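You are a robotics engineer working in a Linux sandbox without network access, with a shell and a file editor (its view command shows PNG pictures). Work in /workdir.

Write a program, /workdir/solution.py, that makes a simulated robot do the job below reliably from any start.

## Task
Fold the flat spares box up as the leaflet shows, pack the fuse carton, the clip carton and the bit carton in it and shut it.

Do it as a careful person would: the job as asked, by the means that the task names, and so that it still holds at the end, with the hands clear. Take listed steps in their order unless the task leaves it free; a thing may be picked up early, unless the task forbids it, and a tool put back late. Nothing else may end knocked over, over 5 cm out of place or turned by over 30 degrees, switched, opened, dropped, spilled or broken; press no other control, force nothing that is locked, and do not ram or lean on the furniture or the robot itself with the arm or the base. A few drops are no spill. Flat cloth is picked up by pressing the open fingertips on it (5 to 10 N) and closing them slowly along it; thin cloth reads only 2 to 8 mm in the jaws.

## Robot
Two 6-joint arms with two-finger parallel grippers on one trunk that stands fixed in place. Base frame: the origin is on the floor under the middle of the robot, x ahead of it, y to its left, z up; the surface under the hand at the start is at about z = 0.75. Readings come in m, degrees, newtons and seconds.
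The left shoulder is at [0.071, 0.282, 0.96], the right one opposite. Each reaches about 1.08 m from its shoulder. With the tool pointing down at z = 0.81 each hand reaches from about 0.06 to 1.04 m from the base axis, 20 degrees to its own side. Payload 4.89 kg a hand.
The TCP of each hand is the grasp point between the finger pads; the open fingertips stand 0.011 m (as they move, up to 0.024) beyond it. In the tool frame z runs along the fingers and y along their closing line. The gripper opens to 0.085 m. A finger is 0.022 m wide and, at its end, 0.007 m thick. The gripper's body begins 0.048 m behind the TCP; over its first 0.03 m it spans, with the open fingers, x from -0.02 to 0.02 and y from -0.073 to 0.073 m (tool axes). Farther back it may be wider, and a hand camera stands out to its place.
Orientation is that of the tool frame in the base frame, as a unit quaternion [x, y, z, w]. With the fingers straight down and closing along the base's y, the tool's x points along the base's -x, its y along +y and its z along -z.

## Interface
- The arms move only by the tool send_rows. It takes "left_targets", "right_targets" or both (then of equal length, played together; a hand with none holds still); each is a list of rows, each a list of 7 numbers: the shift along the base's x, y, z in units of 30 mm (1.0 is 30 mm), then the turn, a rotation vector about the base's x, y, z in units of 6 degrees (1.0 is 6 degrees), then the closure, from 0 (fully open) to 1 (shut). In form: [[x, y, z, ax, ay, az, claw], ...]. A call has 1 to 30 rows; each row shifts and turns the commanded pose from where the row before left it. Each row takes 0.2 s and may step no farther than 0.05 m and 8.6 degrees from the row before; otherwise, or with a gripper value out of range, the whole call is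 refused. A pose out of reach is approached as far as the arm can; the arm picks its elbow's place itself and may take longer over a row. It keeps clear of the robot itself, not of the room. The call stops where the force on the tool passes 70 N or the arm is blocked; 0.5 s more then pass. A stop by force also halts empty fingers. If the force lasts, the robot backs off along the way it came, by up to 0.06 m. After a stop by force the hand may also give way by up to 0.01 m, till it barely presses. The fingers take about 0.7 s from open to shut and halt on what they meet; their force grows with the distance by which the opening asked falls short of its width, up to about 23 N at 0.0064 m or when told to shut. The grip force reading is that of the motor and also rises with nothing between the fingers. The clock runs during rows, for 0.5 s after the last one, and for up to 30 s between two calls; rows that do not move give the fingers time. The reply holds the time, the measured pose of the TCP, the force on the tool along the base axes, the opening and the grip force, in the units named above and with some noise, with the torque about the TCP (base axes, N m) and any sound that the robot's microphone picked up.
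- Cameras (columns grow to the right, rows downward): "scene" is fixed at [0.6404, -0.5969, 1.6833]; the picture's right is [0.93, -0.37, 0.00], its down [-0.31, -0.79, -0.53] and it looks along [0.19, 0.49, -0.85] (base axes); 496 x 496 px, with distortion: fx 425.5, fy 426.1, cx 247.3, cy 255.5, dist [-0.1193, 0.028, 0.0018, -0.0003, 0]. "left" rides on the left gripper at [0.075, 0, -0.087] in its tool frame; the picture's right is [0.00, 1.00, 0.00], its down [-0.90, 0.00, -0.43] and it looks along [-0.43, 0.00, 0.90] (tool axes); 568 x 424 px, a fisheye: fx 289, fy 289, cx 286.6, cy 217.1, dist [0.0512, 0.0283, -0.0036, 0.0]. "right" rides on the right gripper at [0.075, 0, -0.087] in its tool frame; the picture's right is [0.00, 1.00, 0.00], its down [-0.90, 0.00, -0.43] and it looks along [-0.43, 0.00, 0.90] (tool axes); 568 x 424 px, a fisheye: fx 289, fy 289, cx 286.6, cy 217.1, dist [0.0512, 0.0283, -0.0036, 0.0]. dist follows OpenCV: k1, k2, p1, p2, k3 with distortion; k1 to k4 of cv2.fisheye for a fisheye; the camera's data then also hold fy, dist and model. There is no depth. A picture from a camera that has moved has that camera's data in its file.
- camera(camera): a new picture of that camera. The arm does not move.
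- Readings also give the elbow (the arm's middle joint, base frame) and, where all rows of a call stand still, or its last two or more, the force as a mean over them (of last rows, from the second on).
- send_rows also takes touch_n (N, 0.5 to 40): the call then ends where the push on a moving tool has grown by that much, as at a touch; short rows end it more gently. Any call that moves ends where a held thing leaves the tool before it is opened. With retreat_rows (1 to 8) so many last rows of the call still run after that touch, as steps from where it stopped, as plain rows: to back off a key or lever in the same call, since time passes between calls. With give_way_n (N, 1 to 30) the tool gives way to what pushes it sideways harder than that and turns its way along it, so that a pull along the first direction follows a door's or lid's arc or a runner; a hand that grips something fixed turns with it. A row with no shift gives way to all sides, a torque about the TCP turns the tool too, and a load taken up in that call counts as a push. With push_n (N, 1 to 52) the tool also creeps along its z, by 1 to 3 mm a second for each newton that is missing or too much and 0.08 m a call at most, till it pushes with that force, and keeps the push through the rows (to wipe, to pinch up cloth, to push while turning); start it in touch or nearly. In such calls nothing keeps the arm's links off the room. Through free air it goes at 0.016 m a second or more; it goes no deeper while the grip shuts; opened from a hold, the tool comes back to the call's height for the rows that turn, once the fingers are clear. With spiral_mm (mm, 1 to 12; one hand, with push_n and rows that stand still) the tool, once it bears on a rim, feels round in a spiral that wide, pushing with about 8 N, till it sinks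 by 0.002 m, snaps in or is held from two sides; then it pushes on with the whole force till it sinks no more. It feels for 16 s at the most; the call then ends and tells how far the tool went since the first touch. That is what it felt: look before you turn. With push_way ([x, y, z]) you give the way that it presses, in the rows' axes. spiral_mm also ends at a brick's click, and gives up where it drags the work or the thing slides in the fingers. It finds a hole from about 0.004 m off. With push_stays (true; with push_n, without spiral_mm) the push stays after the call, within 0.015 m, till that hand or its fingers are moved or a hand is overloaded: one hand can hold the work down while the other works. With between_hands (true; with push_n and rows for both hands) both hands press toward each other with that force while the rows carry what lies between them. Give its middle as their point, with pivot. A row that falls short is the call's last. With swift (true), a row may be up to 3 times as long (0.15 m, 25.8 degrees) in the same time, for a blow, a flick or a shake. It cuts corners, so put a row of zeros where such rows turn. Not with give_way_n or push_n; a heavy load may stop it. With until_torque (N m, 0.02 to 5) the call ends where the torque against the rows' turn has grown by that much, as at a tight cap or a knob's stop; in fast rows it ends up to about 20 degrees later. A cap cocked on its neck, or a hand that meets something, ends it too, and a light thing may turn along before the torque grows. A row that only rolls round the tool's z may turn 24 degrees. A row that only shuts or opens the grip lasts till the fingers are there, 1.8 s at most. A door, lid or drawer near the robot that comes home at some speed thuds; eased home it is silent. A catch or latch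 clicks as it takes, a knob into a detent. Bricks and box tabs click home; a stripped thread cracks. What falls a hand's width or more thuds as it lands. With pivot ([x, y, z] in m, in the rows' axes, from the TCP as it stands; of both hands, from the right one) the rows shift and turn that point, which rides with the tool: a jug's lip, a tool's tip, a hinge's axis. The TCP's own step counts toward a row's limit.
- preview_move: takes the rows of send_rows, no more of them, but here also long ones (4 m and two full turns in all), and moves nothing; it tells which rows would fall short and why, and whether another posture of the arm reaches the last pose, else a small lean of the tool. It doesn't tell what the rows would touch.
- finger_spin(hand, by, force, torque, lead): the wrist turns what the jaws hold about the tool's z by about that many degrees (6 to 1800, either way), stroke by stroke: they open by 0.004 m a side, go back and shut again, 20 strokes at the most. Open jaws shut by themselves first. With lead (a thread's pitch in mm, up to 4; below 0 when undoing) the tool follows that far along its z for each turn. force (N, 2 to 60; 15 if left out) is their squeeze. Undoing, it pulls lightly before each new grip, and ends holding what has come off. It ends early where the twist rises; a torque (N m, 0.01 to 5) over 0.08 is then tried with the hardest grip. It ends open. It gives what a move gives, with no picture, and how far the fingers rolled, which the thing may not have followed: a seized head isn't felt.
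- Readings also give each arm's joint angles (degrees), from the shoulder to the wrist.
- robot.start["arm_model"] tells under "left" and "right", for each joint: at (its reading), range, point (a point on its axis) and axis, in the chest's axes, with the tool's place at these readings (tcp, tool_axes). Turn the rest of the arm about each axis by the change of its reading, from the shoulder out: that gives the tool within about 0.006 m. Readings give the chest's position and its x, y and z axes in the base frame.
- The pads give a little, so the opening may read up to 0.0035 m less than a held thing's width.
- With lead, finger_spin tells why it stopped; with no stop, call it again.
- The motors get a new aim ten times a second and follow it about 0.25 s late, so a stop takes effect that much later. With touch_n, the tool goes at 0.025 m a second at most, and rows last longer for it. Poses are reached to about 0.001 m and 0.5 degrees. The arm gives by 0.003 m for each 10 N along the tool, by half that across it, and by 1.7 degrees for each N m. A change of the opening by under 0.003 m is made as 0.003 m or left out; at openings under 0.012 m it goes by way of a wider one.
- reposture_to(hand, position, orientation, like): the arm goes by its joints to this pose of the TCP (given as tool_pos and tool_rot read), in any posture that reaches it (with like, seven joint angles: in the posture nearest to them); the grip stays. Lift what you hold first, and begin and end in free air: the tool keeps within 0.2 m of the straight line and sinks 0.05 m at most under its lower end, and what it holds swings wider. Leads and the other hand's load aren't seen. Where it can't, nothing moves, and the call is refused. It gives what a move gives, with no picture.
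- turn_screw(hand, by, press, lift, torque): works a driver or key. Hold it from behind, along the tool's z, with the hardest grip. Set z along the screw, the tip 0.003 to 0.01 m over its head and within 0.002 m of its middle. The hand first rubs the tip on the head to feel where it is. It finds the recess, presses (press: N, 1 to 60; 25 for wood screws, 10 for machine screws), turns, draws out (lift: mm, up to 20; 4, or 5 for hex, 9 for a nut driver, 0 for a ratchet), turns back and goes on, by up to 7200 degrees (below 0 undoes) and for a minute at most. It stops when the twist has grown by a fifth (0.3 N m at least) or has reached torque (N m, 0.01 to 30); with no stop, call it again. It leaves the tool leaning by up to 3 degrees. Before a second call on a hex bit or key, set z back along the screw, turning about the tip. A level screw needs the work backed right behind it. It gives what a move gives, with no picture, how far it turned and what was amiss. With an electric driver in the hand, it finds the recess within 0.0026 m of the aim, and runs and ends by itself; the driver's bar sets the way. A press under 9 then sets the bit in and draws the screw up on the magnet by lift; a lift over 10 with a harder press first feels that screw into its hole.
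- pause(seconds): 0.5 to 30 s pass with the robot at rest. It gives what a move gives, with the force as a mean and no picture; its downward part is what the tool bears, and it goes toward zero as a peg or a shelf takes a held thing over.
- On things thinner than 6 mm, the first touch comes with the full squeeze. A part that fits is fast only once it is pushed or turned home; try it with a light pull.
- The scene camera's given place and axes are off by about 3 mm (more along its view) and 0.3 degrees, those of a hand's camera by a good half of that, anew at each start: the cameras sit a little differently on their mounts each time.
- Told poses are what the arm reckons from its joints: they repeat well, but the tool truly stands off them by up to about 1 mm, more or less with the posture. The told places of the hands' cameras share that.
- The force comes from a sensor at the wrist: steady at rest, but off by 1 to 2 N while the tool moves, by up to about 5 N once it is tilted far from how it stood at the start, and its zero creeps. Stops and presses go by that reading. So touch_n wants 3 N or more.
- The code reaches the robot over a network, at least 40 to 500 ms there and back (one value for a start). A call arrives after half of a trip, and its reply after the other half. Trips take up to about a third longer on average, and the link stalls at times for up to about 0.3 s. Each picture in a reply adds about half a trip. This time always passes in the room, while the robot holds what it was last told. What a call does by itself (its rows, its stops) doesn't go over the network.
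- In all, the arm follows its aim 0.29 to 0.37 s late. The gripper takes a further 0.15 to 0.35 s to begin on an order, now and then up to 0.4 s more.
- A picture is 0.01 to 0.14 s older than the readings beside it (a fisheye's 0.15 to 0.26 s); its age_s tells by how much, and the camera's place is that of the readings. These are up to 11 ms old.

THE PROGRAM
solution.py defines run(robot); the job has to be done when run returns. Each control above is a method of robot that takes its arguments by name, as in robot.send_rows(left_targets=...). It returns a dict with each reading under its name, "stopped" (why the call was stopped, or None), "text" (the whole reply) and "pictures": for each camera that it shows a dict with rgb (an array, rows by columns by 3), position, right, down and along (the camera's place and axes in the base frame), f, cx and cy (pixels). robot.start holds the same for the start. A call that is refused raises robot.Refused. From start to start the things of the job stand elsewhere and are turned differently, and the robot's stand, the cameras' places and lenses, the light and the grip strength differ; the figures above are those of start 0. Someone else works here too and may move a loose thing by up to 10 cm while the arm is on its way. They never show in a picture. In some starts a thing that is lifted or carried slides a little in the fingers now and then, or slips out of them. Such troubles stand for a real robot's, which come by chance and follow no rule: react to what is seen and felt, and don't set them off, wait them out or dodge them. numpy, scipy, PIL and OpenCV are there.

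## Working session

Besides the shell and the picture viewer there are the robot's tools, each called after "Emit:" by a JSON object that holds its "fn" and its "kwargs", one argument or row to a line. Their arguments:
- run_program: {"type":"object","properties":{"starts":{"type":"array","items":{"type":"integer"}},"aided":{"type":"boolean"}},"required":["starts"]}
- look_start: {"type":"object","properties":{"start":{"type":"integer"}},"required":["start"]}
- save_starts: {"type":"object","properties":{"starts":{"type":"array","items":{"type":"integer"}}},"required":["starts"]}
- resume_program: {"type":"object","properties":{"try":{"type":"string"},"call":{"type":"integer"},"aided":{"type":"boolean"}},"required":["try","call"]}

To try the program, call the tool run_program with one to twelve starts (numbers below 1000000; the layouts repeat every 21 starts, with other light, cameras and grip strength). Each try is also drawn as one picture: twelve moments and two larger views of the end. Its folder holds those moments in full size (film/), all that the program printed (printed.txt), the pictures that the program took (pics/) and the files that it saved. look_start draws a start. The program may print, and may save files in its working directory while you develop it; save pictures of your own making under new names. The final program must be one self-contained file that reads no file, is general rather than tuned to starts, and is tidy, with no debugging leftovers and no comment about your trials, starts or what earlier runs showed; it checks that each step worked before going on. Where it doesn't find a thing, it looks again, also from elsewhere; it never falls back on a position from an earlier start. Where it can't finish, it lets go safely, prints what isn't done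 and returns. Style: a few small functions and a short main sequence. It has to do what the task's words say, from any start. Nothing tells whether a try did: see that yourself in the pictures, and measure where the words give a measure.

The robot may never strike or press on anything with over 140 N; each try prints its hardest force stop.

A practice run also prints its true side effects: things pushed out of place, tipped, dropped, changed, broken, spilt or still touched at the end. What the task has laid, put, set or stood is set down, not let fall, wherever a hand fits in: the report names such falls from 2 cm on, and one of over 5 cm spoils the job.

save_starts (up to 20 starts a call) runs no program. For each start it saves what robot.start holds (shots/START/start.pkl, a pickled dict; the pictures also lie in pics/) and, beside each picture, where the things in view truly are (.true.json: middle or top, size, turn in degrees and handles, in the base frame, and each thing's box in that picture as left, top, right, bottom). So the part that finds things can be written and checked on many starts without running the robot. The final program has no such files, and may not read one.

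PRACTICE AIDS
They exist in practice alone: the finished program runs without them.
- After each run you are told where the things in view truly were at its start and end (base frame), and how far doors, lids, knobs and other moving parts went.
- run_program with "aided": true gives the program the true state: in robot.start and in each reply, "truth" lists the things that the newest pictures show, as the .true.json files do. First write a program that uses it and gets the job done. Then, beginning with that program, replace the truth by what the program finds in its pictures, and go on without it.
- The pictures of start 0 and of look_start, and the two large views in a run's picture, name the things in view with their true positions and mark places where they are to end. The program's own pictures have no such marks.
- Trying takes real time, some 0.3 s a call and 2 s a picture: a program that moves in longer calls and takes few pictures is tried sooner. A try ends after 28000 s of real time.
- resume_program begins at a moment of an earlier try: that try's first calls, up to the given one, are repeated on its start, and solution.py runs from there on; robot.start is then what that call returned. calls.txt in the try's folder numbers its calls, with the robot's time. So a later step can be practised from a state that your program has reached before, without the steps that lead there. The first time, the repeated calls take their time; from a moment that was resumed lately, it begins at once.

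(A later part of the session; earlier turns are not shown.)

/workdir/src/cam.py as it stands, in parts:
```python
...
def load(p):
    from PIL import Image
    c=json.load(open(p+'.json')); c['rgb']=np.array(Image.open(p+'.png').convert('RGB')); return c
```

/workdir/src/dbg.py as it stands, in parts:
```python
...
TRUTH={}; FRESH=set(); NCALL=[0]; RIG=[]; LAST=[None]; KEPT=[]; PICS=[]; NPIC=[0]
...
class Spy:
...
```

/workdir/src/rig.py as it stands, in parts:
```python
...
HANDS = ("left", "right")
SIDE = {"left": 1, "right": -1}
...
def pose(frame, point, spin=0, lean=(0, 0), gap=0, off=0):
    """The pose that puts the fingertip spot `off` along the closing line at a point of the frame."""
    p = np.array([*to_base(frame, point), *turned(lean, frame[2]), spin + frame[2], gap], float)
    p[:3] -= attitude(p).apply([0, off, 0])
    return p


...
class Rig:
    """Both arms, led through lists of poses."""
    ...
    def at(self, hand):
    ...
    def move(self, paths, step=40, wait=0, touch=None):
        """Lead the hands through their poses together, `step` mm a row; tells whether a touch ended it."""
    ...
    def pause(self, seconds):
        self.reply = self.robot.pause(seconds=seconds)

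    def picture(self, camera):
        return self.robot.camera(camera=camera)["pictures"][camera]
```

```bash
cd /workdir && tail -22 runs/033_start3/long.txt | cut -c1-260; echo; tail -32 runs/033_start0/long.txt | cut -c1-260; ls runs/033_start0 runs/033_start0/film
```

```text
 57         l[628.8 -20.1  20. ]g0 f[ 0.4 -0.6  0. ] r[ 605.1 -105.8    6.1]g0 f[-2.7 -0.2 21.3] box(579,-82,0,h0,t0) L=85 R=87 lf=-33 rf=78 lb=161 rb=92
 58         l[628.7 -20.3  20.1]g0 f[ 0.3 -0.6  0.1] r[ 605.3 -105.8    6.2]g0 f[-2.4 -0.3 21.1] box(580,-82,0,h0,t0) L=85 R=87 lf=-33 rf=78 lb=160 rb=92
 59         l[695.7 -18.1 110.4]g0 f[-0.7  0.   0.2] r[ 605.4 -105.7    6.2]g0 f[-1.8  0.  20.4] box(580,-82,0,h0,t0) L=84 R=87 lf=-33 rf=78 lb=93 rb=92
 60         l[477.2  45.6  19.8]g0 f[-0.3  0.1  0.4] r[ 605.5 -105.7    6.2]g0 f[-2.3  0.3 21. ] box(580,-82,0,h0,t0) L=84 R=87 lf=-33 rf=78 lb=93 rb=92
 61         l[516.3 -29.4  19.8]g0 f[-1.  -0.5  0.9] r[ 605.8 -105.6    6.2]g0 f[-1.5  0.  20.9] box(580,-82,0,h0,t0) L=88 R=87 lf=140 rf=78 lb=93 rb=92
 62         l[516.3 -29.5  19.6]g0 f[-1.1 -0.4  0.4] r[ 605.9 -105.5    6.2]g0 f[-1.1  0.  20.5] box(580,-82,0,h0,t0) L=88 R=87 lf=140 rf=78 lb=93 rb=92
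 63         l[460.8 -17.7 109.7]g0 f[-0.4 -0.8  0. ] r[ 605.9 -105.5    6.2]g0 f[-0.8  0.2 20.4] box(580,-82,0,h0,t0) L=86 R=87 lf=81 rf=78 lb=93 rb=92
 63 ears2   box(1,0,0,h0,t0) L=86 R=87 lf=81 rf=78 lb=93 rb=92
 64         l[-203.1   37.7  -55.3]g46 f[0.5 0.2 0.7] r[ 27.  -23.5   6.2]g0 f[-1.6  0.5 21.4] box(1,0,0,h0,t0) L=86 R=87 lf=81 rf=78 lb=93 rb=92
 65         l[-89.4  37.4  67.3]g47 f[-2.3 -0.5  4.7] r[ 28.5 -23.9   6.5]g0 f[ 3.  -0.2 18.9] box(4,0,0,h-1,t0) L=84 R=84 lf=91 rf=91 lb=92 rb=92 F=91 T=17 I=13
 66         l[-68.   37.2  41.5]g37 f[-0.2 -0.7  5.3] r[ 28.4 -23.8   6.5]g0 f[ 2.2 -0.2 19.3] box(4,0,0,h-1,t0) L=90 R=90 lf=94 rf=94 lb=92 rb=92 F=91 T=96 I=12
 66 rolled  l[-68.   37.2  41.5]g37 f[-0.2 -0.7  5.3] box(4,0,0,h-1,t0) L=90 R=90 lf=94 rf=94 lb=92 rb=92 F=91 T=96 I=12
 67         l[-64.7  37.3  32. ]g42 f[1.4 0.1 6.6] r[ 28.3 -23.8   6.5]g0 f[ 2.  -0.1 19.2] box(3,0,0,h-1,t0) L=91 R=91 lf=92 rf=92 lb=92 rb=92 F=91 T=98 I=23
 68         l[-66.9  37.3  23.2]g41 f[1.8 0.1 6. ] r[ 28.1 -23.8   6.5]g0 f[ 1.3 -0.1 19.7] box(3,0,0,h-1,t0) L=91 R=91 lf=90 rf=90 lb=92 rb=92 F=90 T=99 I=42
 69         l[-70.2  37.6  13.6]g33 f[1.8 1.7 2.3] r[ 27.9 -23.9   6.3]g0 f[ 0.9 -0.3 20. ] box(3,0,0,h-1,t0) L=91 R=91 lf=90 rf=90 lb=92 rb=92 F=90 T=98 I=50
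 70         l[-72.5  37.6   9.7]g29 f[1.8 0.  3.8] r[ 27.8 -23.9   6.3]g0 f[ 0.6 -0.4 20. ] box(3,0,0,h-1,t0) L=91 R=91 lf=90 rf=90 lb=92 rb=92 F=90 T=98 I=58
 71         l[-73.2  37.5   9.7]g24 f[ 5.2 -0.8  2.5] r[ 27.5 -23.8   6.3]g0 f[-0.5 -0.3 20.2] box(2,0,0,h-1,t0) L=91 R=91 lf=90 rf=90 lb=92 rb=92 F=89 T=97 I=62
 72         l[-75.7  36.9  10. ]g23 f[ 6.8 -1.7  0.2] r[ 26.5 -23.8   6.3]g0 f[-2.9 -0.1 21.3] box(1,0,0,h0,t0) L=91 R=91 lf=90 rf=90 lb=92 rb=92 F=89 T=93 I=68
 73         l[-79.3  36.9  11.5]g16 f[ 2.6 -2.3 -2.8] r[ 26.4 -23.7   6.3]g0 f[-2.8  0.1 21.2] box(1,0,0,h0,t0) L=91 R=91 lf=90 rf=90 lb=92 rb=92 F=89 T=74 I=98
   !74 stopped in row 4 (left hand): the held thing left the tool; the commanded pose is now the measured one
 74         l[-81.8  37.2  13.7]g10 f[-0.5  0.1  0. ] r[ 26.5 -23.4   7. ]g0 f[-0.1  0.1  3.7] box(1,0,0,h0,t0) L=91 R=91 lf=90 rf=90 lb=92 rb=92 F=90 T=70 I=109
 74 fail    l[-81.8  37.2  13.7]g10 f[-0.5  0.1  0. ] r[ 26.5 -23.4   7. ]g0 f[-0.1  0.1  3.7] box(1,0,0,h0,t0) L=91 R=91 lf=90 rf=90 lb=92 rb=92 F=90 T=70 I=109

 48         l[578.2 -18.2  20.6]g0 f[ 1.1 -0.9  0.6] r[ 552.2 -104.     6.7]g0 f[-4.5 -0.6 22.6] box(530,-79,0,h1,t0) L=85 R=86 lf=-32 rf=77 lb=157 rb=91
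 49         l[578.3 -18.3  20.5]g0 f[ 1.4 -1.   0.7] r[ 552.4 -104.     6.7]g0 f[-3.5 -0.2 22.9] box(530,-79,0,h1,t0) L=85 R=86 lf=-32 rf=77 lb=157 rb=91
 50         l[644.1 -14.9 110.8]g0 f[ 0.7 -0.6 -0.2] r[ 552.5 -103.9    6.7]g0 f[-4.3 -1.5 23.3] box(530,-79,0,h1,t0) L=84 R=86 lf=-32 rf=77 lb=90 rb=91
 51         l[424.5  44.2  19.9]g0 f[ 0.7 -0.2  0.7] r[ 552.7 -103.9    6.7]g0 f[-2.6  1.2 20.6] box(530,-79,0,h1,t0) L=84 R=86 lf=-32 rf=77 lb=90 rb=91
 52         l[465.4 -30.9  20.4]g0 f[ 0.4 -0.9  0.4] r[ 552.8 -104.     6.7]g0 f[-2.4  0.1 20.8] box(530,-79,0,h1,t0) L=89 R=86 lf=139 rf=77 lb=90 rb=91
 53         l[465.2 -30.8  20.3]g0 f[ 0.5 -0.7  0.4] r[ 552.9 -104.     6.6]g0 f[-2.   0.6 20.3] box(530,-79,0,h1,t0) L=88 R=86 lf=138 rf=77 lb=90 rb=91
 54         l[409.9 -18.9 110.5]g0 f[ 1.2 -0.1 -0.3] r[ 552.9 -104.     6.6]g0 f[-2.2 -0.1 20. ] box(530,-79,0,h1,t0) L=86 R=86 lf=79 rf=77 lb=90 rb=91
 54 ears2   box(1,-0,0,h0,t0) L=86 R=86 lf=79 rf=77 lb=90 rb=91
 55         l[-203.    35.1  -55.3]g46 f[ 1.9 -0.8  2.7] r[ 23.6 -25.4   6.6]g0 f[-2.2  0.8 21. ] box(1,-0,0,h0,t0) L=86 R=86 lf=79 rf=77 lb=90 rb=91
 56         l[-89.6  34.7  67.9]g46 f[-1.1 -0.1  5.7] r[ 25.4 -26.    6.7]g0 f[ 4.3 -0.4 18.3] box(4,-0,0,h0,t0) L=83 R=82 lf=96 rf=95 lb=90 rb=91 F=91 T=17 I=13
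 57         l[-67.9  34.1  41.7]g38 f[ 1.  -0.4  4.9] r[ 25.1 -26.    6.7]g0 f[ 3.4 -0.9 18.7] box(4,-0,0,h0,t0) L=89 R=89 lf=94 rf=94 lb=90 rb=91 F=91 T=86 I=21
 57 rolled  l[-67.9  34.1  41.7]g38 f[ 1.  -0.4  4.9] box(4,-0,0,h0,t0) L=89 R=89 lf=94 rf=94 lb=90 rb=91 F=91 T=86 I=21
 58         l[-65.1  33.5  32.2]g44 f[ 1.3 -1.7  5.2] r[ 24.9 -26.    6.7]g0 f[ 2.4 -0.6 19. ] box(4,-0,0,h0,t0) L=90 R=90 lf=90 rf=90 lb=90 rb=91 F=90 T=98 I=21
 59         l[-67.1  33.6  23.7]g41 f[ 2.7 -1.1  6.8] r[ 24.8 -25.9   6.7]g0 f[ 1.7 -0.6 18.9] box(4,-0,0,h0,t0) L=90 R=90 lf=90 rf=90 lb=90 rb=91 F=90 T=98 I=38
 60         l[-69.7  34.3  14.3]g32 f[ 2.1 -0.3  3.4] r[ 24.7 -25.9   6.8]g0 f[ 1.6 -1.  19.3] box(3,-0,0,h0,t0) L=90 R=90 lf=90 rf=90 lb=90 rb=91 F=90 T=97 I=49
 61         l[-71.6  34.1  10.3]g28 f[ 3.4 -0.3  3.2] r[ 24.6 -25.9   6.8]g0 f[ 1.2 -0.7 19.8] box(3,-0,0,h0,t0) L=90 R=90 lf=90 rf=90 lb=90 rb=91 F=90 T=98 I=55
 62         l[-73.4  34.1   9.7]g25 f[ 4.8 -0.1  1.5] r[ 24.4 -25.9   6.8]g0 f[ 0.8 -0.8 19.5] box(3,-0,0,h0,t0) L=90 R=90 lf=90 rf=90 lb=90 rb=91 F=90 T=97 I=60
 63         l[-75.5  34.1  10.2]g23 f[ 7.6 -2.6 -3. ] r[ 23.7 -25.7   6.7]g0 f[-1.  -0.2 20.7] box(2,-0,0,h0,t0) L=90 R=90 lf=90 rf=90 lb=90 rb=91 F=89 T=93 I=67
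 64         l[-79.   34.   11.5]g17 f[ 4.9 -2.9 -5.4] r[ 23.2 -25.4   6.7]g0 f[-2.5  0.  20.8] box(2,-0,0,h0,t0) L=90 R=90 lf=90 rf=90 lb=90 rb=91 F=89 T=76 I=93
 65         l[-82.   34.5  13.1]g10 f[ 2.1 -0.6 -3.7] r[ 23.5 -25.5   6.7]g0 f[-1.7  0.1 20.2] box(2,-0,0,h0,t0) L=90 R=90 lf=90 rf=90 lb=90 rb=91 F=90 T=76 I=104
 66         l[-82.1  34.5  13.2]g9 f[ 2.3 -0.3 -4.1] r[ 23.5 -25.5   6.7]g0 f[-1.6  0.1 20.4] box(2,-0,0,h0,t0) L=90 R=90 lf=90 rf=90 lb=90 rb=91 F=90 T=76 I=104
 67         l[-82.3  34.5  15.2]g30 f[ 1.4 -0.4  0.1] r[ 23.6 -25.5   6.6]g0 f[-1.5  0.2 20.3] box(2,-0,0,h0,t0) L=90 R=90 lf=90 rf=90 lb=90 rb=91 F=90 T=79 I=100
 68         l[-82.2  34.5  70.2]g0 f[ 0.9 -0.4  0.1] r[ 23.6 -25.5   6.6]g0 f[-0.9 -0.1 19.7] box(2,-0,0,h0,t0) L=90 R=90 lf=90 rf=90 lb=90 rb=91 F=90 T=79 I=100
 69         l[-81.8  34.1  54.1]g0 f[ 0.9 -0.   0.4] r[ 23.6 -25.5   6.6]g0 f[-1.   0.3 20.1] box(2,-0,0,h0,t0) L=90 R=90 lf=90 rf=90 lb=90 rb=91 F=90 T=80 I=100
   !70 heard: click, click
 70         l[-81.8  34.1  51.3]g0 f[ 0.3  1.3 11.5] r[ 23.6 -25.6   6.6]g0 f[-0.4 -0.3 19.5] box(2,-0,0,h0,t0) L=90 R=90 lf=90 rf=90 lb=90 rb=91 F=90 T=81 I=98
 71         l[-82.1  34.8 110.3]g0 f[ 0.7 -0.   0.1] r[ 23.7 -25.6   6.6]g0 f[-1.   0.  19.2] box(2,-0,0,h0,t0) L=90 R=90 lf=90 rf=90 lb=90 rb=91 F=90 T=81 I=98
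 72         l[ 52.6 168.1 230.4]g0 f[ 0.4 -0.1  0.4] r[  44.1 -171.2  230. ]g0 f[-1.   0.5 -1.8] box(2,-0,0,h0,t0) L=90 R=90 lf=90 rf=90 lb=90 rb=91 F=90 T=81 I=98
 74 tray    box(531,-79,0,h1,t0) L=90 R=90 lf=90 rf=90 lb=90 rb=91 F=90 T=81 I=98
   !75 right hand out of reach, approached as far as the arm can: row 12 (row 12: the arm would meet the other arm; short by 0.013 m and 4.0 degrees)
 75         l[ 52.6 168.3 230.3]g0 f[ 0.9 -0.1  0.3] r[ 48.   73.5 115.9]g24 f[-0.4 -0.2 -0.7] box(2,-0,0,h0,t0) L=90 R=90 lf=90 rf=90 lb=90 rb=91 F=90 T=81 I=98
 75 fail    l[ 52.6 168.3 230.3]g0 f[ 0.9 -0.1  0.3] r[ 48.   73.5 115.9]g24 f[-0.4 -0.2 -0.7] box(2,-0,0,h0,t0) L=90 R=90 lf=90 rf=90 lb=90 rb=91 F=90 T=81 I=98
runs/033_start0:
aims.json
calls.txt
film
film.png
long.txt
looks.json
pics
printed.txt
solution.py

runs/033_start0/film:
00_0s.png
01_17s.png
02_38s.png
03_49s.png
04_69s.png
05_87s.png
06_114s.png
07_132s.png
08_153s.png
09_173s.png
10_207s.png
11_210s.png
```

```bash
cd /workdir && head -36 runs/033_start15/long.txt | cut -c1-230; cat runs/033_start19/printed.txt | tail -20 | cut -c1-400
```

```text
  1         l[719.2 174.9 409.8]g0 f[-0.4 -0.2 -0.4] r[ 720.5 -225.5  409.5]g0 f[-0.2 -0.2 -0.8] box(837,-130,0,h115,t0) 
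  4         l[659.7 -45.8  12.5]g0 f[-0.2 -0.3  0.2] r[ 998.3 -230.1   11.6]g0 f[ 1.4 -1.2 -1.1] box(837,-130,0,h115,t0) 
  5         l[670.1 -45.5  -1. ]g0 f[-0.6 -0.3 -0.3] r[ 989.8 -226.4    2.9]g0 f[ 2.4 -1.9  2.5] box(837,-130,0,h115,t0) 
   ~6 box [0.837, -0.13, 0.751]25 -> [0.672, -0.075, 0.752]-82
  6         l[818.6  40.7   1.5]g0 f[-3.7  2.9  9.9] r[ 534.5 -188.7   -1.1]g0 f[-0.3 -0.6 -0.7] box(672,-75,1,h8,t0) 
  7         l[825.2  35.6   1.5]g0 f[-2.8  2.1  8.1] r[ 526.8 -175.4   -1.6]g0 f[ 0.5 -0.4 -0.5] box(672,-70,1,h4,t0) 
  8         l[827.8  39.2   1.5]g0 f[-1.6 -2.5  4.3] r[ 522.6 -178.8    0.9]g0 f[-0.2 -0.5 -0.5] box(674,-67,1,h4,t0) 
  9         l[827.3  39.8  90.7]g0 f[-0.3 -0.6 -0.1] r[ 522.  -178.7   90.5]g0 f[ 0.3  0.3 -0.7] box(674,-67,1,h4,t0) 
 10         l[726.5  88.2 230.5]g0 f[-0.1 -0.4 -0.2] r[ 727.5 -250.8  230.1]g0 f[-0.2 -0.1 -0.5] box(674,-67,1,h4,t0) 
 12 blank   box(674,-67,1,h4,t0) 
 13         l[817.   66.6  11.4]g0 f[ 0.  -0.4 -0.3] r[ 522.9 -179.7   10.7]g0 f[ 0.3 -0.1  0.7] box(674,-67,1,h4,t0) 
 14         l[812.8  55.5  -1.4]g0 f[0.3 2.  3.3] r[ 529.5 -172.1   -2.9]g0 f[-0.3  0.  -0.1] box(675,-67,1,h4,t0) 
 15         l[824.6  33.2  -1.1]g0 f[-1.3  2.   3.3] r[ 526.4 -174.8   -2.3]g0 f[-0.4  0.3 -0.4] box(678,-76,1,h-1,t0) 
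 16         l[824.8  32.7  -1.1]g0 f[-0.4  2.4  3.8] r[ 526.4 -174.8   -2.3]g0 f[-0.4  0.1 -0.2] box(678,-76,1,h-1,t0) 
 17         l[827.3  37.9  -0.3]g0 f[ 0.1 -0.8  0.1] r[ 522.6 -179.3   -0.4]g0 f[ 0.   0.2 -0.4] box(678,-76,1,h-1,t0) 
 18         l[827.   38.3  89.6]g0 f[-0.3 -0.5 -0.5] r[ 522.3 -179.5   89.3]g0 f[-0.5  0.3 -0.7] box(678,-76,1,h-1,t0) 
 19         l[726.3  85.8 229.2]g0 f[ 0.5 -0.3 -0.3] r[ 727.3 -250.7  229.3]g0 f[-0.2  0.2 -0.5] box(678,-76,1,h-1,t0) 
 21 blank   box(678,-76,1,h-1,t0) 
 22         l[726.1  86.  229.4]g0 f[ 0.3 -0.6 -0.3] r[ 727.3 -250.7  229.3]g0 f[-0.1  0.1 -0.1] box(678,-76,1,h-1,t0) 
 24         l[726.1  86.3 229.5]g0 f[ 0.2 -0.3  0.1] r[ 727.2 -250.7  229.3]g0 f[-0.4  0.4 -0.3] box(678,-76,1,h-1,t0) 
 25         l[726.1  86.2 229.5]g0 f[ 0.2 -0.4  0. ] r[ 727.1 -250.3  228.8]g0 f[-0.7  0.2 -0.6] box(678,-76,1,h-1,t0) 
 27         l[726.1  86.3 229.5]g0 f[ 0.2 -0.4  0. ] r[ 726.4 -250.5  229. ]g0 f[ 0.2  0.1 -0.1] box(678,-76,1,h-1,t0) 
 28         l[726.1  86.2 229.6]g0 f[-0.1  0.1  0.2] r[ 702.2 -101.4   12.9]g0 f[-1.8  2.   0.1] box(678,-76,1,h-1,t0) 
 29         l[725.8  86.2 229.8]g0 f[-0.2 -0.2  0. ] r[ 702.5 -101.4    6.2]g0 f[-7.4  1.2 19.6] box(678,-76,0,h-1,t0) 
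 30         l[616.4  48.9 -29.8]g0 f[-0.1  4.6 -3.9] r[ 702.8 -101.4    6.2]g0 f[-7.5  1.1 20.5] box(678,-76,0,h-1,t0) 
 31         l[615.9 -16.6  18.5]g0 f[-5.6 14.4 20.9] r[ 704.5 -103.     6.3]g0 f[-1.7 -1.2 19.1] box(679,-78,0,h0,t0) L=147 lf=-25 lb=-25
 32         l[615.9 -19.9  13.2]g0 f[-0.7  3.6  9.1] r[ 704.9 -103.1    6.3]g0 f[-2.1 -1.3 19.7] box(679,-78,0,h0,t0) L=158 lf=-69 lb=-69
 33         l[616.2  27.4 109.3]g0 f[ 0.3  0.5 -3.3] r[ 704.8 -103.1    6.4]g0 f[-2.2 -1.1 19.8] box(679,-78,0,h0,t0) L=92 lf=-37 lb=-37
 34         l[726.6  89.7 229.3]g0 f[-0.2 -0.3  0.2] r[ 728.7 -246.3  229.1]g0 f[-0.3  0.3 -0.6] box(679,-78,0,h0,t0) L=92 lf=-37 lb=-37
 36 side    box(679,-78,0,h0,t0) L=92 lf=-37 lb=-37
 37         l[687.8 -57.2  13.3]g0 f[-0.4 -0.2 -1.1] r[ 728.7 -246.2  229.1]g0 f[ 0.2  0.3 -0.1] box(679,-78,0,h0,t0) L=92 lf=-37 lb=-37
 38         l[687.9 -57.4   5.2]g0 f[-4.8  1.7 16.7] r[ 728.2 -246.2  229.5]g0 f[ 0.5  0.5 -0.5] box(679,-78,0,h0,t0) L=92 lf=-37 lb=-37
 39         l[688.5 -57.5   5.2]g0 f[-3.5  1.  16.1] r[ 617.4 -204.5  -29.7]g0 f[-2.2  1.8  0.2] box(680,-78,0,h0,t0) L=92 lf=-37 lb=-37
 40         l[689.5 -56.7   5.7]g0 f[-0.5  2.2 16.5] r[ 619.  -141.3   17.6]g0 f[ -6.7 -14.7  24.2] box(680,-77,1,h0,t1) L=92 R=146 lf=-37 rf=-24 lb=-37 rb=-24
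 41         l[690.1 -56.3   5.3]g0 f[ 0.   2.3 15.4] r[ 619.2 -137.5   12.8]g0 f[-1.1 -3.  12.1] box(681,-77,0,h-1,t0) L=92 R=158 lf=-37 rf=-70 lb=-37 rb=-70
 42         l[690.1 -56.4   5.3]g0 f[ 0.1  3.4 16.1] r[ 618.  -184.1  109.9]g0 f[-2.9  1.6 -0.3] box(681,-77,0,h-1,t0) L=92 R=92 lf=-37 rf=-37 lb=-37 rb=-38
FAILED stopped in row 6 (right hand): the force on the tool passed its limit at 70 N (the readings are from after the stop); the commanded pose is now the measured one
  5 fail    l[779.2 135.8   0.5]g0 f[ 0.1 -0.2  0.4] r[ 773.6 -246.6   -0.2]g0 f[0.8 0.4 0.7] box(765,-51,0,h-127,t0) 
```

```bash
cd /workdir && head -30 runs/033_start3/long.txt | cut -c1-230; head -12 runs/033_start15/calls.txt | cut -c1-200
```

```text
  1         l[719.  175.7 409.9]g0 f[-0.2  0.9  0.2] r[ 719.3 -224.3  409.4]g0 f[-0.2  0.7  0.1] box(793,-38,0,h-125,t0) 
  4         l[799.8 151.7  11.8]g0 f[-0.3  0.5  0.2] r[ 808.3 -234.1   11.9]g0 f[0.1 0.3 0.2] box(793,-38,0,h-125,t0) 
  5         l[801.7 142.5  -0.5]g0 f[-0.4  2.   2.7] r[ 802.9 -226.2    0.4]g0 f[ 2.1 -2.2  4.7] box(793,-38,0,h-125,t0) 
   ~6 box [0.793, -0.038, 0.751]145 -> [0.71, -0.054, 0.752]-168
  6         l[576.   71.   -0.2]g0 f[1.  1.1 2.1] r[ 849.5 -173.6    0.2]g0 f[-0.5 -3.5  6.1] box(710,-54,1,h-78,t0) 
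  7         l[569.7  65.5  -0.5]g0 f[0.8 2.1 2.8] r[ 850.2 -171.5    0.1]g0 f[-0.1 -3.2  5.4] box(707,-55,1,h-77,t0) 
  8         l[564.4  68.7  -0. ]g0 f[-0.3 -0.2  0.1] r[ 855.3 -170.8    0.3]g0 f[-0.6  0.9  0.8] box(707,-55,1,h-76,t0) 
  9         l[564.3  68.5  90.1]g0 f[-0.1  0.2 -0.5] r[ 855.7 -170.9   90.1]g0 f[ 0.1  0.2 -0.1] box(707,-55,1,h-76,t0) 
 10         l[622.3  90.4 230.4]g0 f[0.2 0.  0. ] r[ 622.2 -249.3  231.1]g0 f[0.4 0.5 0. ] box(707,-55,1,h-76,t0) 
 12 blank   box(707,-55,1,h-76,t0) 
 13         l[767.5 124.7  12.4]g0 f[-0.1  0.2  0.1] r[ 622.9 -232.3   12.3]g0 f[0.2 0.1 1. ] box(707,-55,1,h-76,t0) 
 14         l[762.5 116.5  -0.5]g0 f[0.2 2.  2.5] r[ 631.5 -226.7    0.2]g0 f[-3.  -1.5  5.4] box(707,-55,1,h-76,t0) 
   ~15 box [0.707, -0.055, 0.752]-166 -> [0.58, -0.079, 0.752]-94
 15         l[426.9  24.9  -1.3]g0 f[-0.1  0.8  0.2] r[ 717.9 -200.2    0.3]g0 f[-2.1 -3.   6. ] box(580,-79,1,h-4,t0) 
 16         l[420.   16.8  -1.7]g0 f[0.3 0.2 0. ] r[ 720.2 -195.7   -0. ]g0 f[-2.3 -3.4  6.9] box(577,-81,1,h-1,t0) 
 17         l[416.1  20.8  -0. ]g0 f[-0.2 -0.6  0.1] r[ 723.  -200.4    0.2]g0 f[-0.2  0.9  0.7] box(577,-81,1,h-1,t0) 
 18         l[416.1  20.9  90.4]g0 f[-0.2  0.4  0.2] r[ 722.8 -200.9   90. ]g0 f[ 0.4  0.  -0.6] box(577,-81,1,h-1,t0) 
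 19         l[620.6  91.5 230.1]g0 f[-0.9 -0.3  0. ] r[ 621.6 -248.5  229.7]g0 f[ 0.6  0.2 -0.3] box(577,-81,1,h-1,t0) 
 21 blank   box(577,-81,1,h-1,t0) 
 22         l[620.5  91.2 230.2]g0 f[-0.3  0.5  0.1] r[ 621.7 -248.5  229.7]g0 f[0.5 0.1 0. ] box(577,-81,1,h-1,t0) 
 24         l[620.3  91.6 229.9]g0 f[-0.2  0.2  0.2] r[ 621.7 -248.5  229.7]g0 f[ 0.6  0.4 -0.3] box(577,-81,1,h-1,t0) 
 25         l[620.3  91.6 230. ]g0 f[0.  0.1 0.4] r[ 621.5 -248.7  229.8]g0 f[0.5 0.6 0. ] box(577,-81,1,h-1,t0) 
 27         l[620.3  91.6 230. ]g0 f[-0.2 -0.1  0.1] r[ 621.5 -248.7  229.9]g0 f[0.3 0.1 0.2] box(577,-81,1,h-1,t0) 
 28         l[620.4  91.6 230. ]g0 f[-0.1  0.4 -0.3] r[ 601.4 -105.3   14.2]g0 f[ 0.1 -0.2  1.4] box(577,-81,1,h-1,t0) 
 29         l[619.8  91.9 230.2]g0 f[-0.3  0.3  0.1] r[ 601.6 -105.3    6.1]g0 f[-5.1 -0.4 22. ] box(577,-81,0,h-1,t0) 
 30         l[515.8  48.4 -29.2]g0 f[-0.1 -0.9 -0.1] r[ 601.8 -105.3    6.1]g0 f[-5.1 -0.1 22.2] box(577,-81,0,h-1,t0) 
 31         l[515.6 -16.4  17.7]g0 f[-3.5 11.6 22.5] r[ 602.7 -105.9    6.4]g0 f[-1.2 -1.9 20.6] box(578,-82,0,h-1,t0) L=145 lf=-22 lb=-22
 32         l[515.6 -19.6  13.4]g0 f[-1.1  1.4 11.5] r[ 603.  -106.2    6.4]g0 f[-0.9 -2.3 21. ] box(578,-82,0,h-1,t0) L=156 lf=-63 lb=-63
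 33         l[515.6  28.1 110.4]g0 f[-0.7 -1.   0.3] r[ 603.  -106.3    6.4]g0 f[-1.2 -2.6 20.9] box(578,-82,0,h-1,t0) L=91 lf=-33 lb=-33
 34         l[626.1  90.9 230.1]g0 f[-0.8  0.4  0.1] r[ 627.5 -249.9  230.1]g0 f[ 0.6  0.9 -0.3] box(578,-82,0,h-1,t0) L=91 lf=-33 lb=-33
1 3.7 s send_rows
2 3.9 s camera
3 4.2 s camera
4 8.9 s send_rows
5 11.2 s send_rows
6 18.0 s send_rows
7 19.0 s send_rows
8 20.4 s send_rows
9 21.8 s send_rows
10 27.8 s send_rows
11 28.0 s camera
12 28.3 s camera
```

```bash
cd /workdir && cat > drift.py <<'E'
import sys,json,re,numpy as np
np.set_printoptions(precision=1,suppress=True,linewidth=200)
d=sys.argv[1]; A=json.load(open(f'runs/{d}/aims.json'))
for l in open(f'runs/{d}/long.txt'):
    m=re.match(r'\s*(\d+)\s+l\[(.*?)\]g\S+ f\[(.*?)\] r\[(.*?)\]g\S+ f\[(.*?)\]',l)
    if m and m[1] in A and int(m[1])<int(sys.argv[2]):
        v=[np.array(m[i].split(),float) for i in (2,3,4,5)]; a=A[m[1]]
        print(m[1],'L',v[0]-a['left'][:3],v[1],'R',v[2]-a['right'][:3],v[3])
E
python3 drift.py 033_start15 40; echo; python3 drift.py 033_start3 22
```

```text
1 L [-0.8 -0.1 -0.2] [-0.4 -0.2 -0.4] R [ 0.5 -0.5 -0.5] [-0.2 -0.2 -0.8]
4 L [ 0.1 -1.   0.5] [-0.2 -0.3  0.2] R [ 1.4  0.2 -0.4] [ 1.4 -1.2 -1.1]
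5 L [-0.1 -1.   1. ] [-0.6 -0.3 -0.3] R [2.2 0.5 2.2] [ 2.4 -1.9  2.5]
7 L [0.2 0.6 3.5] [-2.8  2.1  8.1] R [1.3 0.1 0.4] [ 0.5 -0.4 -0.5]
8 L [ 0.4 -1.4  1.5] [-1.6 -2.5  4.3] R [1.1 0.7 0.9] [-0.2 -0.5 -0.5]
9 L [-0.1 -0.8  0.7] [-0.3 -0.6 -0.1] R [0.5 0.8 0.5] [ 0.3  0.3 -0.7]
10 L [-0.5 -1.8  0.5] [-0.1 -0.4 -0.2] R [ 0.5 -0.8  0.1] [-0.2 -0.1 -0.5]
13 L [-0.1 -1.5 -0.6] [ 0.  -0.4 -0.3] R [-0.1  0.6 -1.3] [ 0.3 -0.1  0.7]
14 L [-0.8 -2.5  0.6] [0.3 2.  3.3] R [-0.   0.7 -0.9] [-0.3  0.  -0.1]
16 L [-0.2 -2.3  0.9] [-0.4  2.4  3.8] R [ 0.9  0.7 -0.3] [-0.4  0.1 -0.2]
17 L [-0.1 -2.7 -0.3] [ 0.1 -0.8  0.1] R [ 1.1  0.2 -0.4] [ 0.   0.2 -0.4]
18 L [-0.4 -2.3 -0.4] [-0.3 -0.5 -0.5] R [ 0.8  0.  -0.7] [-0.5  0.3 -0.7]
19 L [-0.7 -4.2 -0.8] [ 0.5 -0.3 -0.3] R [ 0.3 -0.7 -0.7] [-0.2  0.2 -0.5]
22 L [-0.9 -4.  -0.6] [ 0.3 -0.6 -0.3] R [ 0.3 -0.7 -0.7] [-0.1  0.1 -0.1]
24 L [-0.9 -3.7 -0.5] [ 0.2 -0.3  0.1] R [ 0.2 -0.7 -0.7] [-0.4  0.4 -0.3]
25 L [-0.9 -3.8 -0.5] [ 0.2 -0.4  0. ] R [ 0.1 -0.3 -1.2] [-0.7  0.2 -0.6]
27 L [-0.9 -3.7 -0.5] [ 0.2 -0.4  0. ] R [-0.6 -0.5 -1. ] [ 0.2  0.1 -0.1]
28 L [-0.9 -3.8 -0.4] [-0.1  0.1  0.2] R [-0.4  0.  -1.1] [-1.8  2.   0.1]
29 L [-1.2 -3.8 -0.2] [-0.2 -0.2  0. ] R [-0.1  0.   8.2] [-7.4  1.2 19.6]
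30 L [-1.8 -3.  -0.5] [-0.1  4.6 -3.9] R [0.2 0.  8.2] [-7.5  1.1 20.5]
31 L [-1.1 -1.2 11.6] [-5.6 14.4 20.9] R [ 1.9 -1.6  8.3] [-1.7 -1.2 19.1]
32 L [-1.1 -4.5  6.3] [-0.7  3.6  9.1] R [ 2.3 -1.7  8.3] [-2.1 -1.3 19.7]
33 L [-1.7 -3.9 -0.7] [ 0.3  0.5 -3.3] R [ 2.2 -1.7  8.4] [-2.2 -1.1 19.8]
34 L [-1.4 -4.3 -0.7] [-0.2 -0.3  0.2] R [ 0.7 -0.3 -0.9] [-0.3  0.3 -0.6]
37 L [-1.2 -4.2 -0.7] [-0.4 -0.2 -1.1] R [ 0.7 -0.2 -0.9] [ 0.2  0.3 -0.1]
38 L [-1.1 -4.4  8.1] [-4.8  1.7 16.7] R [ 0.2 -0.2 -0.5] [ 0.5  0.5 -0.5]
39 L [-0.5 -4.5  8.1] [-3.5  1.  16.1] R [ 0.4  0.3 -0.4] [-2.2  1.8  0.2]

1 L [-1.   0.7 -0.1] [-0.2  0.9  0.2] R [-0.7  0.7 -0.6] [-0.2  0.7  0.1]
4 L [-0.1  1.1 -0.2] [-0.3  0.5  0.2] R [ 0.4  0.2 -0.1] [0.1 0.3 0.2]
5 L [0.  1.6 1.5] [-0.4  2.   2.7] R [ 0.6 -1.   2.4] [ 2.1 -2.2  4.7]
7 L [0.6 0.9 1.5] [0.8 2.1 2.8] R [ 0.2 -1.3  2.1] [-0.1 -3.2  5.4]
8 L [ 0.2  1.2 -0. ] [-0.3 -0.2  0.1] R [-0.7  0.3  0.3] [-0.6  0.9  0.8]
9 L [0.1 1.  0.1] [-0.1  0.2 -0.5] R [-0.3  0.2  0.1] [ 0.1  0.2 -0.1]
10 L [0.3 0.4 0.4] [0.2 0.  0. ] R [0.2 0.7 1.1] [0.4 0.5 0. ]
13 L [-0.6  1.1  0.4] [-0.1  0.2  0.1] R [0.2 0.6 0.3] [0.2 0.1 1. ]
14 L [-0.5  1.4  1.5] [0.2 2.  2.5] R [ 0.3 -0.3  2.2] [-3.  -1.5  5.4]
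16 L [-0.5  1.3  0.3] [0.3 0.2 0. ] R [ 0.2 -0.7  2. ] [-2.3 -3.4  6.9]
17 L [-0.4  1.3 -0. ] [-0.2 -0.6  0.1] R [0.6 0.2 0.2] [-0.2  0.9  0.7]
18 L [-0.4  1.4  0.4] [-0.2  0.4  0.2] R [ 0.4 -0.3  0. ] [ 0.4  0.  -0.6]
19 L [-1.4  1.5  0.1] [-0.9 -0.3  0. ] R [-0.4  1.5 -0.3] [ 0.6  0.2 -0.3]
```

```bash
cd /workdir && cat > exp_drift.py <<'E'

np.set_printoptions(precision=2,suppress=True,linewidth=200)
def run(robot):
    rig=Rig(robot); O=np.zeros(3)
    def rep(t):
        print(t,*[ (rig.at(h)-rig.aim[h])[:6] for h in HANDS])
    A={h:pose(O,(700,SIDE[h]*150,230),-90*SIDE[h]) for h in HANDS}
    B={h:pose(O,(830,SIDE[h]*110,110),-90) for h in HANDS}
    for i in range(4):
        rig.move(A); rep('A '); rig.pause(1); rep(' p')
        rig.move(B); rep('B '); rig.pause(1); rep(' p')
    for i in range(4):
        rig.move(A); rep('A ')
        rig.move(B); rep('B ')
    for i in range(3):
        rig.move(A,wait=2); rep('Aw')
        rig.move(B,wait=2); rep('Bw')
    print(rig.reply['text'])
E
cat src/rig.py exp_drift.py > solution.py
```

```text
(no output)
```

Emit:
{"fn": "run_program", "kwargs": {
  "starts": [15],
  "aided": true
}}

```text
start 15: the program ran to its end; ended at 133 s after 30 calls; force stops 0; side effects: none; picture: runs/034_start15/film.png
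truly, at the start (base frame, m): flat spares box middle [0.837, -0.13, 0.751], turned 25.0 degrees; fuse carton middle [0.878, 0.335, 0.769], turned 101.0 degrees; flat spares box inside top [0.836, -0.128, 0.753], turned 25.0 degrees; clip carton middle [0.799, 0.314, 0.769], turned 105.0 degrees; bit carton middle [0.719, 0.292, 0.768], turned 109.0 degrees; flat spares box left back ear middle [0.689, -0.077, 0.751], turned to 0.0 degrees (shut 90.0, open 0.0); flat spares box left lid wing middle [0.651, 0.027, 0.751], turned to 0.0 degrees (shut 90.0, open 0.0); flat spares box left side middle [0.736, -0.177, 0.751], turned to 0.0 degrees (shut 90.0, open 0.0); flat spares box back wall middle [0.789, -0.029, 0.751], turned to -0.0 degrees (shut 90.0, open 0.0); flat spares box lid middle [0.744, 0.067, 0.751], turned to -0.0 degrees (shut 90.0, open 0.0); spares board middle [0.799, 0.314, 0.754], turned 105.0 degrees; flat spares box lid flap middle [0.701, 0.159, 0.751], turned to 0.0 degrees (shut 90.0, open 0.0); flat spares box left front ear middle [0.784, -0.279, 0.751], turned to -0.0 degrees (shut 90.0, open 0.0)
truly, at the end (base frame, m): flat spares box middle [0.837, -0.13, 0.751], turned 25.0 degrees; fuse carton middle [0.878, 0.335, 0.769], turned 101.0 degrees; flat spares box inside top [0.836, -0.128, 0.753], turned 25.0 degrees; clip carton middle [0.799, 0.314, 0.769], turned 105.0 degrees; bit carton middle [0.719, 0.292, 0.768], turned 109.0 degrees; flat spares box right lid wing middle [0.834, 0.113, 0.751], turned to 0.0 degrees (shut 90.0, open 0.0); flat spares box back wall middle [0.789, -0.029, 0.751], turned to -0.0 degrees (shut 90.0, open 0.0); flat spares box lid middle [0.744, 0.067, 0.751], turned to -0.0 degrees (shut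 90.0, open 0.0); flat spares box right side middle [0.937, -0.082, 0.751], turned to 0.0 degrees (shut 90.0, open 0.0); flat spares box right back ear middle [0.89, 0.018, 0.751], turned to 0.0 degrees (shut 90.0, open 0.0); flat spares box left side middle [0.736, -0.177, 0.751], turned to 0.0 degrees (shut 90.0, open 0.0); flat spares box front wall middle [0.884, -0.23, 0.751], turned to -0.0 degrees (shut 90.0, open 0.0); flat spares box lid flap middle [0.701, 0.159, 0.751], turned to 0.0 degrees (shut 90.0, open 0.0); flat spares box left back ear middle [0.689, -0.077, 0.751], turned to 0.0 degrees (shut 90.0, open 0.0); flat spares box wall top middle [0.896, -0.256, 0.751], turned to -0.0 degrees (shut 90.0, open 0.0); flat spares box right front ear middle [0.985, -0.184, 0.751], turned to -0.0 degrees (shut 90.0, open 0.0)
truly, parts that move: flat spares box left back ear turns from 90 (shut) to 0 (open) degrees: 0 at the start, 0 to 0 on the way, 0 at the end; flat spares box left lid wing turns from 90 (shut) to 0 (open) degrees: 0 at the start, 0 to 0 on the way, 0 at the end; flat spares box left side turns from 90 (shut) to 0 (open) degrees: 0 at the start, 0 to 0 on the way, 0 at the end; flat spares box back wall turns from 90 (shut) to 0 (open) degrees: -0 at the start, -0 to -0 on the way, -0 at the end; flat spares box lid turns from 90 (shut) to 0 (open) degrees: -0 at the start, -0 to -0 on the way, -0 at the end; flat spares box lid flap turns from 90 (shut) to 0 (open) degrees: 0 at the start, 0 to 0 on the way, 0 at the end; flat spares box left front ear turns from 90 (shut) to 0 (open) degrees: -0 at the start, -0 to -0 on the way, -0 at the end; flat spares box right lid wing turns from 90 (shut) to 0 (open) degrees: 0 at the start, 0 to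 0 on the way, 0 at the end
[ 0.13 -0.27 -0.22  0.16  0.16  0.16] [ 0.1   0.33  0.28 -0.    0.16  0.  ]
B  [1.43 0.43 0.18 0.16 0.16 0.16] [ 1.23 -0.67  0.68 -0.08 -0.08 -0.16]
 p [1.43 0.53 0.38 0.16 0.16 0.16] [ 0.97 -0.63  0.78 -0.16 -0.16 -0.  ]
A  [ 0.13 -0.47 -0.02  0.16  0.16  0.16] [-0.03  0.1  -0.22 -0.16 -0.    0.08]
 p [ 0.13 -0.47  0.18  0.16  0.16  0.16] [-0.23  0.   -0.02 -0.16 -0.    0.  ]
B  [1.67 1.1  0.18 0.08 0.24 0.08] [ 1.13 -0.6   0.68  0.16 -0.   -0.08]
 p [1.67 1.3  0.28 0.08 0.24 0.16] [ 1.2  -0.6   0.58 -0.   -0.   -0.  ]
A  [ 0.6  -0.07 -0.52 -0.    0.16  0.16] [ 0.13 -0.07  0.28 -0.08 -0.08  0.16]
B  [1.87 0.6  0.28 0.08 0.24 0.16] [ 0.7  -0.67  0.98  0.24 -0.08 -0.16]
A  [ 0.17  0.3  -0.32  0.08  0.24  0.16] [ 0.23  0.03 -0.12 -0.08 -0.08 -0.16]
B  [1.77 0.9  0.48 0.08 0.24 0.16] [ 0.63 -0.67  0.18  0.16  0.16 -0.32]
A  [ 0.3  -0.37  0.48 -0.    0.16  0.16] [-0.37  0.4  -0.02 -0.08 -0.24  0.08]
B  [1.07 0.6  0.68 0.08 0.24 0.16] [ 0.73 -0.8   0.88  0.16 -0.   -0.32]
A  [-0.03 -0.2  -0.22  0.08  0.24  0.16] [-0.1   0.07 -0.12  0.   -0.16  0.16]
B  [1.07 0.3  0.38 0.08 0.24 0.16] [ 0.6  -1.07  0.38  0.    0.16 -0.4 ]
Aw [0.57 0.3  0.28 0.08 0.24 0.16] [-0.04 -0.37  0.28  0.32  0.16 -0.08]
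Bw [1.07 0.5  0.08 0.08 0.24 0.16] [ 1.43 -1.03  0.98 -0.08  0.08  0.  ]
Aw [ 0.47 -0.4   0.38  0.08  0.24  0.16] [ 0.03 -0.33 -0.52 -0.08  0.08 -0.32]
Bw [1.47 0.8  0.38 0.08 0.24 0.16] [ 0.87 -0.97  0.78  0.08 -0.08  0.  ]
Aw [ 0.57 -0.   -0.12  0.08  0.24  0.16] [-0.2   0.1   0.28 -0.   -0.    0.16]
Bw [1.47 0.7  0.08 0.08 0.24 0.16] [ 0.77 -0.9   0.78 -0.16  0.   -0.16]
time_s: 132.7
left_tool_pos: [0.8315, 0.1108, 0.8843]
left_tool_rot: [0.706, 0.708, -0.002, 0.001]
left_ft_force: [-0.3, -0.1, 0.0]
left_mean force: [-0.01, -0.35, 0.13]
left_torque: [0.03, -0.03, 0.0]
left_finger_gap: 0.0
left_gripper_force: 18.5
left_joint angles: [12.5, 52.8, 0.0, 50.5, 103.3, 89.8, -77.3]
left_elbow: [0.389, 0.3399, 1.217]
right_tool_pos: [0.8307, -0.1109, 0.885]
right_tool_rot: [0.708, 0.706, 0.001, 0.001]
right_ft_force: [-0.1, 0.0, -0.1]
right_mean force: [0.09, -0.02, -0.32]
right_torque: [0.0, 0.0, 0.01]
right_finger_gap: 0.0
right_gripper_force: 20.5
right_joint angles: [12.6, 52.6, 0.0, 50.9, 103.7, 90.1, 102.8]
right_elbow: [0.3879, -0.3399, 1.218]
left joints allow a turn about the tool's z of: [90.0, -250.0]
right joints allow a turn about the tool's z of: [70.0, -270.0]
chest position: [0.0001, -0.0, 0.9601]
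chest axes: [[1.0, 0.0, 0.0], [0.0, 1.0, 0.0], [0.0, 0.0, 1.0]]
```

```bash
cd /workdir && cat > exp1.py <<'E'
def run(robot):
    rig=Rig(Spy(robot))
    print(robot.start['text'][:900])
    for c in ('left','right','scene'): rig.picture(c)
    for n in ('box','inner wall','wall top','front wall','left front ear','inside'):
        if n in TRUTH: print(n,TRUTH[n])
E
cat src/rig.py src/dbg.py > solution.py; echo "RESUME=None" >> solution.py; cat exp1.py >> solution.py
```

```text
(no output)
```

Emit:
{"fn": "resume_program", "kwargs": {
  "try": "033_start15",
  "call": 70,
  "aided": true
}}

```text
start 15: the program ran to its end; ended at 219 s after 3 calls; force stops 0; side effects: spares box is still touched; spares box front is still touched; spares box inner is still touched; picture: runs/035_start15/film.png
truly, at the start (base frame, m): flat spares box middle [0.837, -0.13, 0.751], turned 25.0 degrees; fuse carton middle [0.878, 0.335, 0.769], turned 101.0 degrees; flat spares box inside top [0.836, -0.128, 0.753], turned 25.0 degrees; clip carton middle [0.799, 0.314, 0.769], turned 105.0 degrees; bit carton middle [0.719, 0.292, 0.768], turned 109.0 degrees; flat spares box left back ear middle [0.689, -0.077, 0.751], turned to 0.0 degrees (shut 90.0, open 0.0); flat spares box left lid wing middle [0.651, 0.027, 0.751], turned to 0.0 degrees (shut 90.0, open 0.0); flat spares box left side middle [0.736, -0.177, 0.751], turned to 0.0 degrees (shut 90.0, open 0.0); flat spares box back wall middle [0.789, -0.029, 0.751], turned to -0.0 degrees (shut 90.0, open 0.0); flat spares box lid middle [0.744, 0.067, 0.751], turned to -0.0 degrees (shut 90.0, open 0.0); spares board middle [0.799, 0.314, 0.754], turned 105.0 degrees; flat spares box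 lid flap middle [0.701, 0.159, 0.751], turned to 0.0 degrees (shut 90.0, open 0.0); flat spares box left front ear middle [0.784, -0.279, 0.751], turned to -0.0 degrees (shut 90.0, open 0.0)
truly, at the end (base frame, m): flat spares box middle [0.683, -0.078, 0.751], turned -91.0 degrees; fuse carton middle [0.878, 0.335, 0.769], turned 101.0 degrees; flat spares box inside top [0.685, -0.078, 0.753], turned -91.0 degrees; clip carton middle [0.799, 0.314, 0.769], turned 105.0 degrees; bit carton middle [0.719, 0.292, 0.768], turned 109.0 degrees; flat spares box inner wall middle [0.612, -0.076, 0.777], turned to 60.6 degrees (shut 90.0, open 0.0); flat spares box wall top middle [0.599, -0.076, 0.8], turned to 97.9 degrees (shut 90.0, open 0.0); flat spares box front wall middle [0.596, -0.076, 0.776], turned to 88.9 degrees (shut 90.0, open 0.0); flat spares box right side middle [0.682, -0.164, 0.776], turned to 90.6 degrees (shut 90.0, open 0.0); flat spares box right back ear middle [0.766, -0.138, 0.776], turned to 89.7 degrees (shut 90.0, open 0.0); flat spares box left side middle [0.685, 0.009, 0.776], turned to 90.5 degrees (shut 90.0, open 0.0); flat spares box back wall middle [0.795, -0.08, 0.752], turned to -0.0 degrees (shut 90.0, open 0.0); flat spares box left back ear middle [0.769, -0.02, 0.776], turned to 88.0 degrees (shut 90.0, open 0.0); flat spares box lid middle [0.901, -0.081, 0.752], turned to -0.0 degrees (shut 90.0, open 0.0); flat spares box right lid wing middle [0.902, -0.183, 0.752], turned to 0.1 degrees (shut 90.0, open 0.0); flat spares box left lid wing middle [0.906, 0.019, 0.752], turned to 0.1 degrees (shut 90.0, open 0.0)
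truly, parts that move: flat spares box left back ear turns from 90 (shut) to 0 (open) degrees: 0 at the start, -69.4 to 153.6 on the way, 88 at the end; flat spares box left lid wing turns from 90 (shut) to 0 (open) degrees: 0 at the start, 0 to 0.1 on the way, 0.1 at the end; flat spares box left side turns from 90 (shut) to 0 (open) degrees: 0 at the start, 0 to 158 on the way, 90.5 at the end; flat spares box back wall turns from 90 (shut) to 0 (open) degrees: -0 at the start, -1.1 to -0 on the way, -0 at the end; flat spares box lid turns from 90 (shut) to 0 (open) degrees: -0 at the start, -0.2 to 0.1 on the way, -0 at the end; flat spares box lid flap turns from 90 (shut) to 0 (open) degrees: 0 at the start, 0 to 0.1 on the way, 0.1 at the end; flat spares box left front ear turns from 90 (shut) to 0 (open) degrees: -0 at the start, -69.4 to 135.9 on the way, 89.6 at the end; flat spares box right front ear turns from 90 (shut) to 0 (open) degrees: -0 at the start, -69.9 to 139.8 on the way, 89.6 at the end
time_s: 217.6
left_tool_pos: [0.6107, -0.0459, 0.7892]
left_tool_rot: [0.713, 0.702, 0.004, 0.006]
left_ft_force: [5.9, -1.9, 13.7]
left_mean force: [5.92, -0.94, 14.63]
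left_torque: [0.17, -0.1, 0.03]
left_finger_gap: 0.038
left_gripper_force: 14.9
left_joint angles: [29.6, 43.8, 0.0, 83.5, 128.0, 90.2, -61.3]
left_elbow: [0.312, 0.269, 1.267]
right_tool_pos: [0.7112, -0.1126, 0.7785]
right_tool_rot: [-0.69, 0.697, 0.181, 0.067]
right_ft_force: [-1.0, 1.9, 18.0]
right_mean force: [-0.86, 1.56, 18.41]
right_torque: [-0.35, -0.27, -0.03]
right_finger_gap: 0.0
right_gripper_force: 15.1
right_joint angles: [7.3, 45.8, 0.0, 82.2, 121.2, 68.8, -83.4]
right_elbow: [0.3622, -0.3741, 1.256]
left joints allow a turn about the tool's z of: [110.0, -230.0]
chest position: [-0.0004, 0.0001, 0.9601]
chest axes: [[1.0, 0.0, 0.0006], [0.0, 1.0, -0.0001], [-0.0006, 0.0001, 1.0]]
box {'name': 'flat spares box', 'centre': [0.683, -0.078, 0.751], 'size': [0.173, 0.173, 0.003], 'yaw': -91.0, 'tilt': 0, 'foot_top_z': [0.75, 0.753]}
inner wall {'name': 'flat spares box inner wall', 'centre': [0.612, -0.076, 0.777], 'handles': [[0.618, -0.077, 0.762]], 'moves': 'turns', 'axis': [0.02, 1.0, 0.0], 'pivot': [0.603, -0.076, 0.799], 'now': 60.5, 'shut_open': [90.0, 0.0]}
wall top {'name': 'flat spares box wall top', 'centre': [0.6, -0.076, 0.8], 'moves': 'turns', 'axis': [0.02, 1.0, 0.0], 'pivot': [0.596, -0.076, 0.8], 'now': 97.9, 'shut_open': [90.0, 0.0]}
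front wall {'name': 'flat spares box front wall', 'centre': [0.596, -0.076, 0.776], 'moves': 'turns', 'axis': [0.02, 1.0, 0.0], 'pivot': [0.597, -0.076, 0.751], 'now': 89.0, 'shut_open': [90.0, 0.0]}
left front ear {'name': 'flat spares box left front ear', 'centre': [0.601, -0.019, 0.776], 'handles': [[0.601, -0.042, 0.765]], 'moves': 'turns', 'axis': [0.0, -0.01, 1.0], 'pivot': [0.602, 0.01, 0.777], 'now': 89.6, 'shut_open': [90.0, 0.0]}
inside {'name': 'flat spares box inside', 'top': [0.685, -0.078, 0.753], 'size': [0.146, 0.136], 'yaw': -91.0}
```

```bash
cd /workdir && ls runs/035_start15/pics | tail; python3 -c "
from PIL import Image
import glob
f=sorted(glob.glob('runs/035_start15/pics/*.png'))[-3:]
print(f)
a=Image.open(f[0]).resize((1136,848),Image.LANCZOS); a.save('v/a.png')
"
```

```text
096_left.json
096_left.png
097_right.json
097_right.png
098_scene.json
098_scene.png
['runs/035_start15/pics/096_left.png', 'runs/035_start15/pics/097_right.png', 'runs/035_start15/pics/098_scene.png']
```

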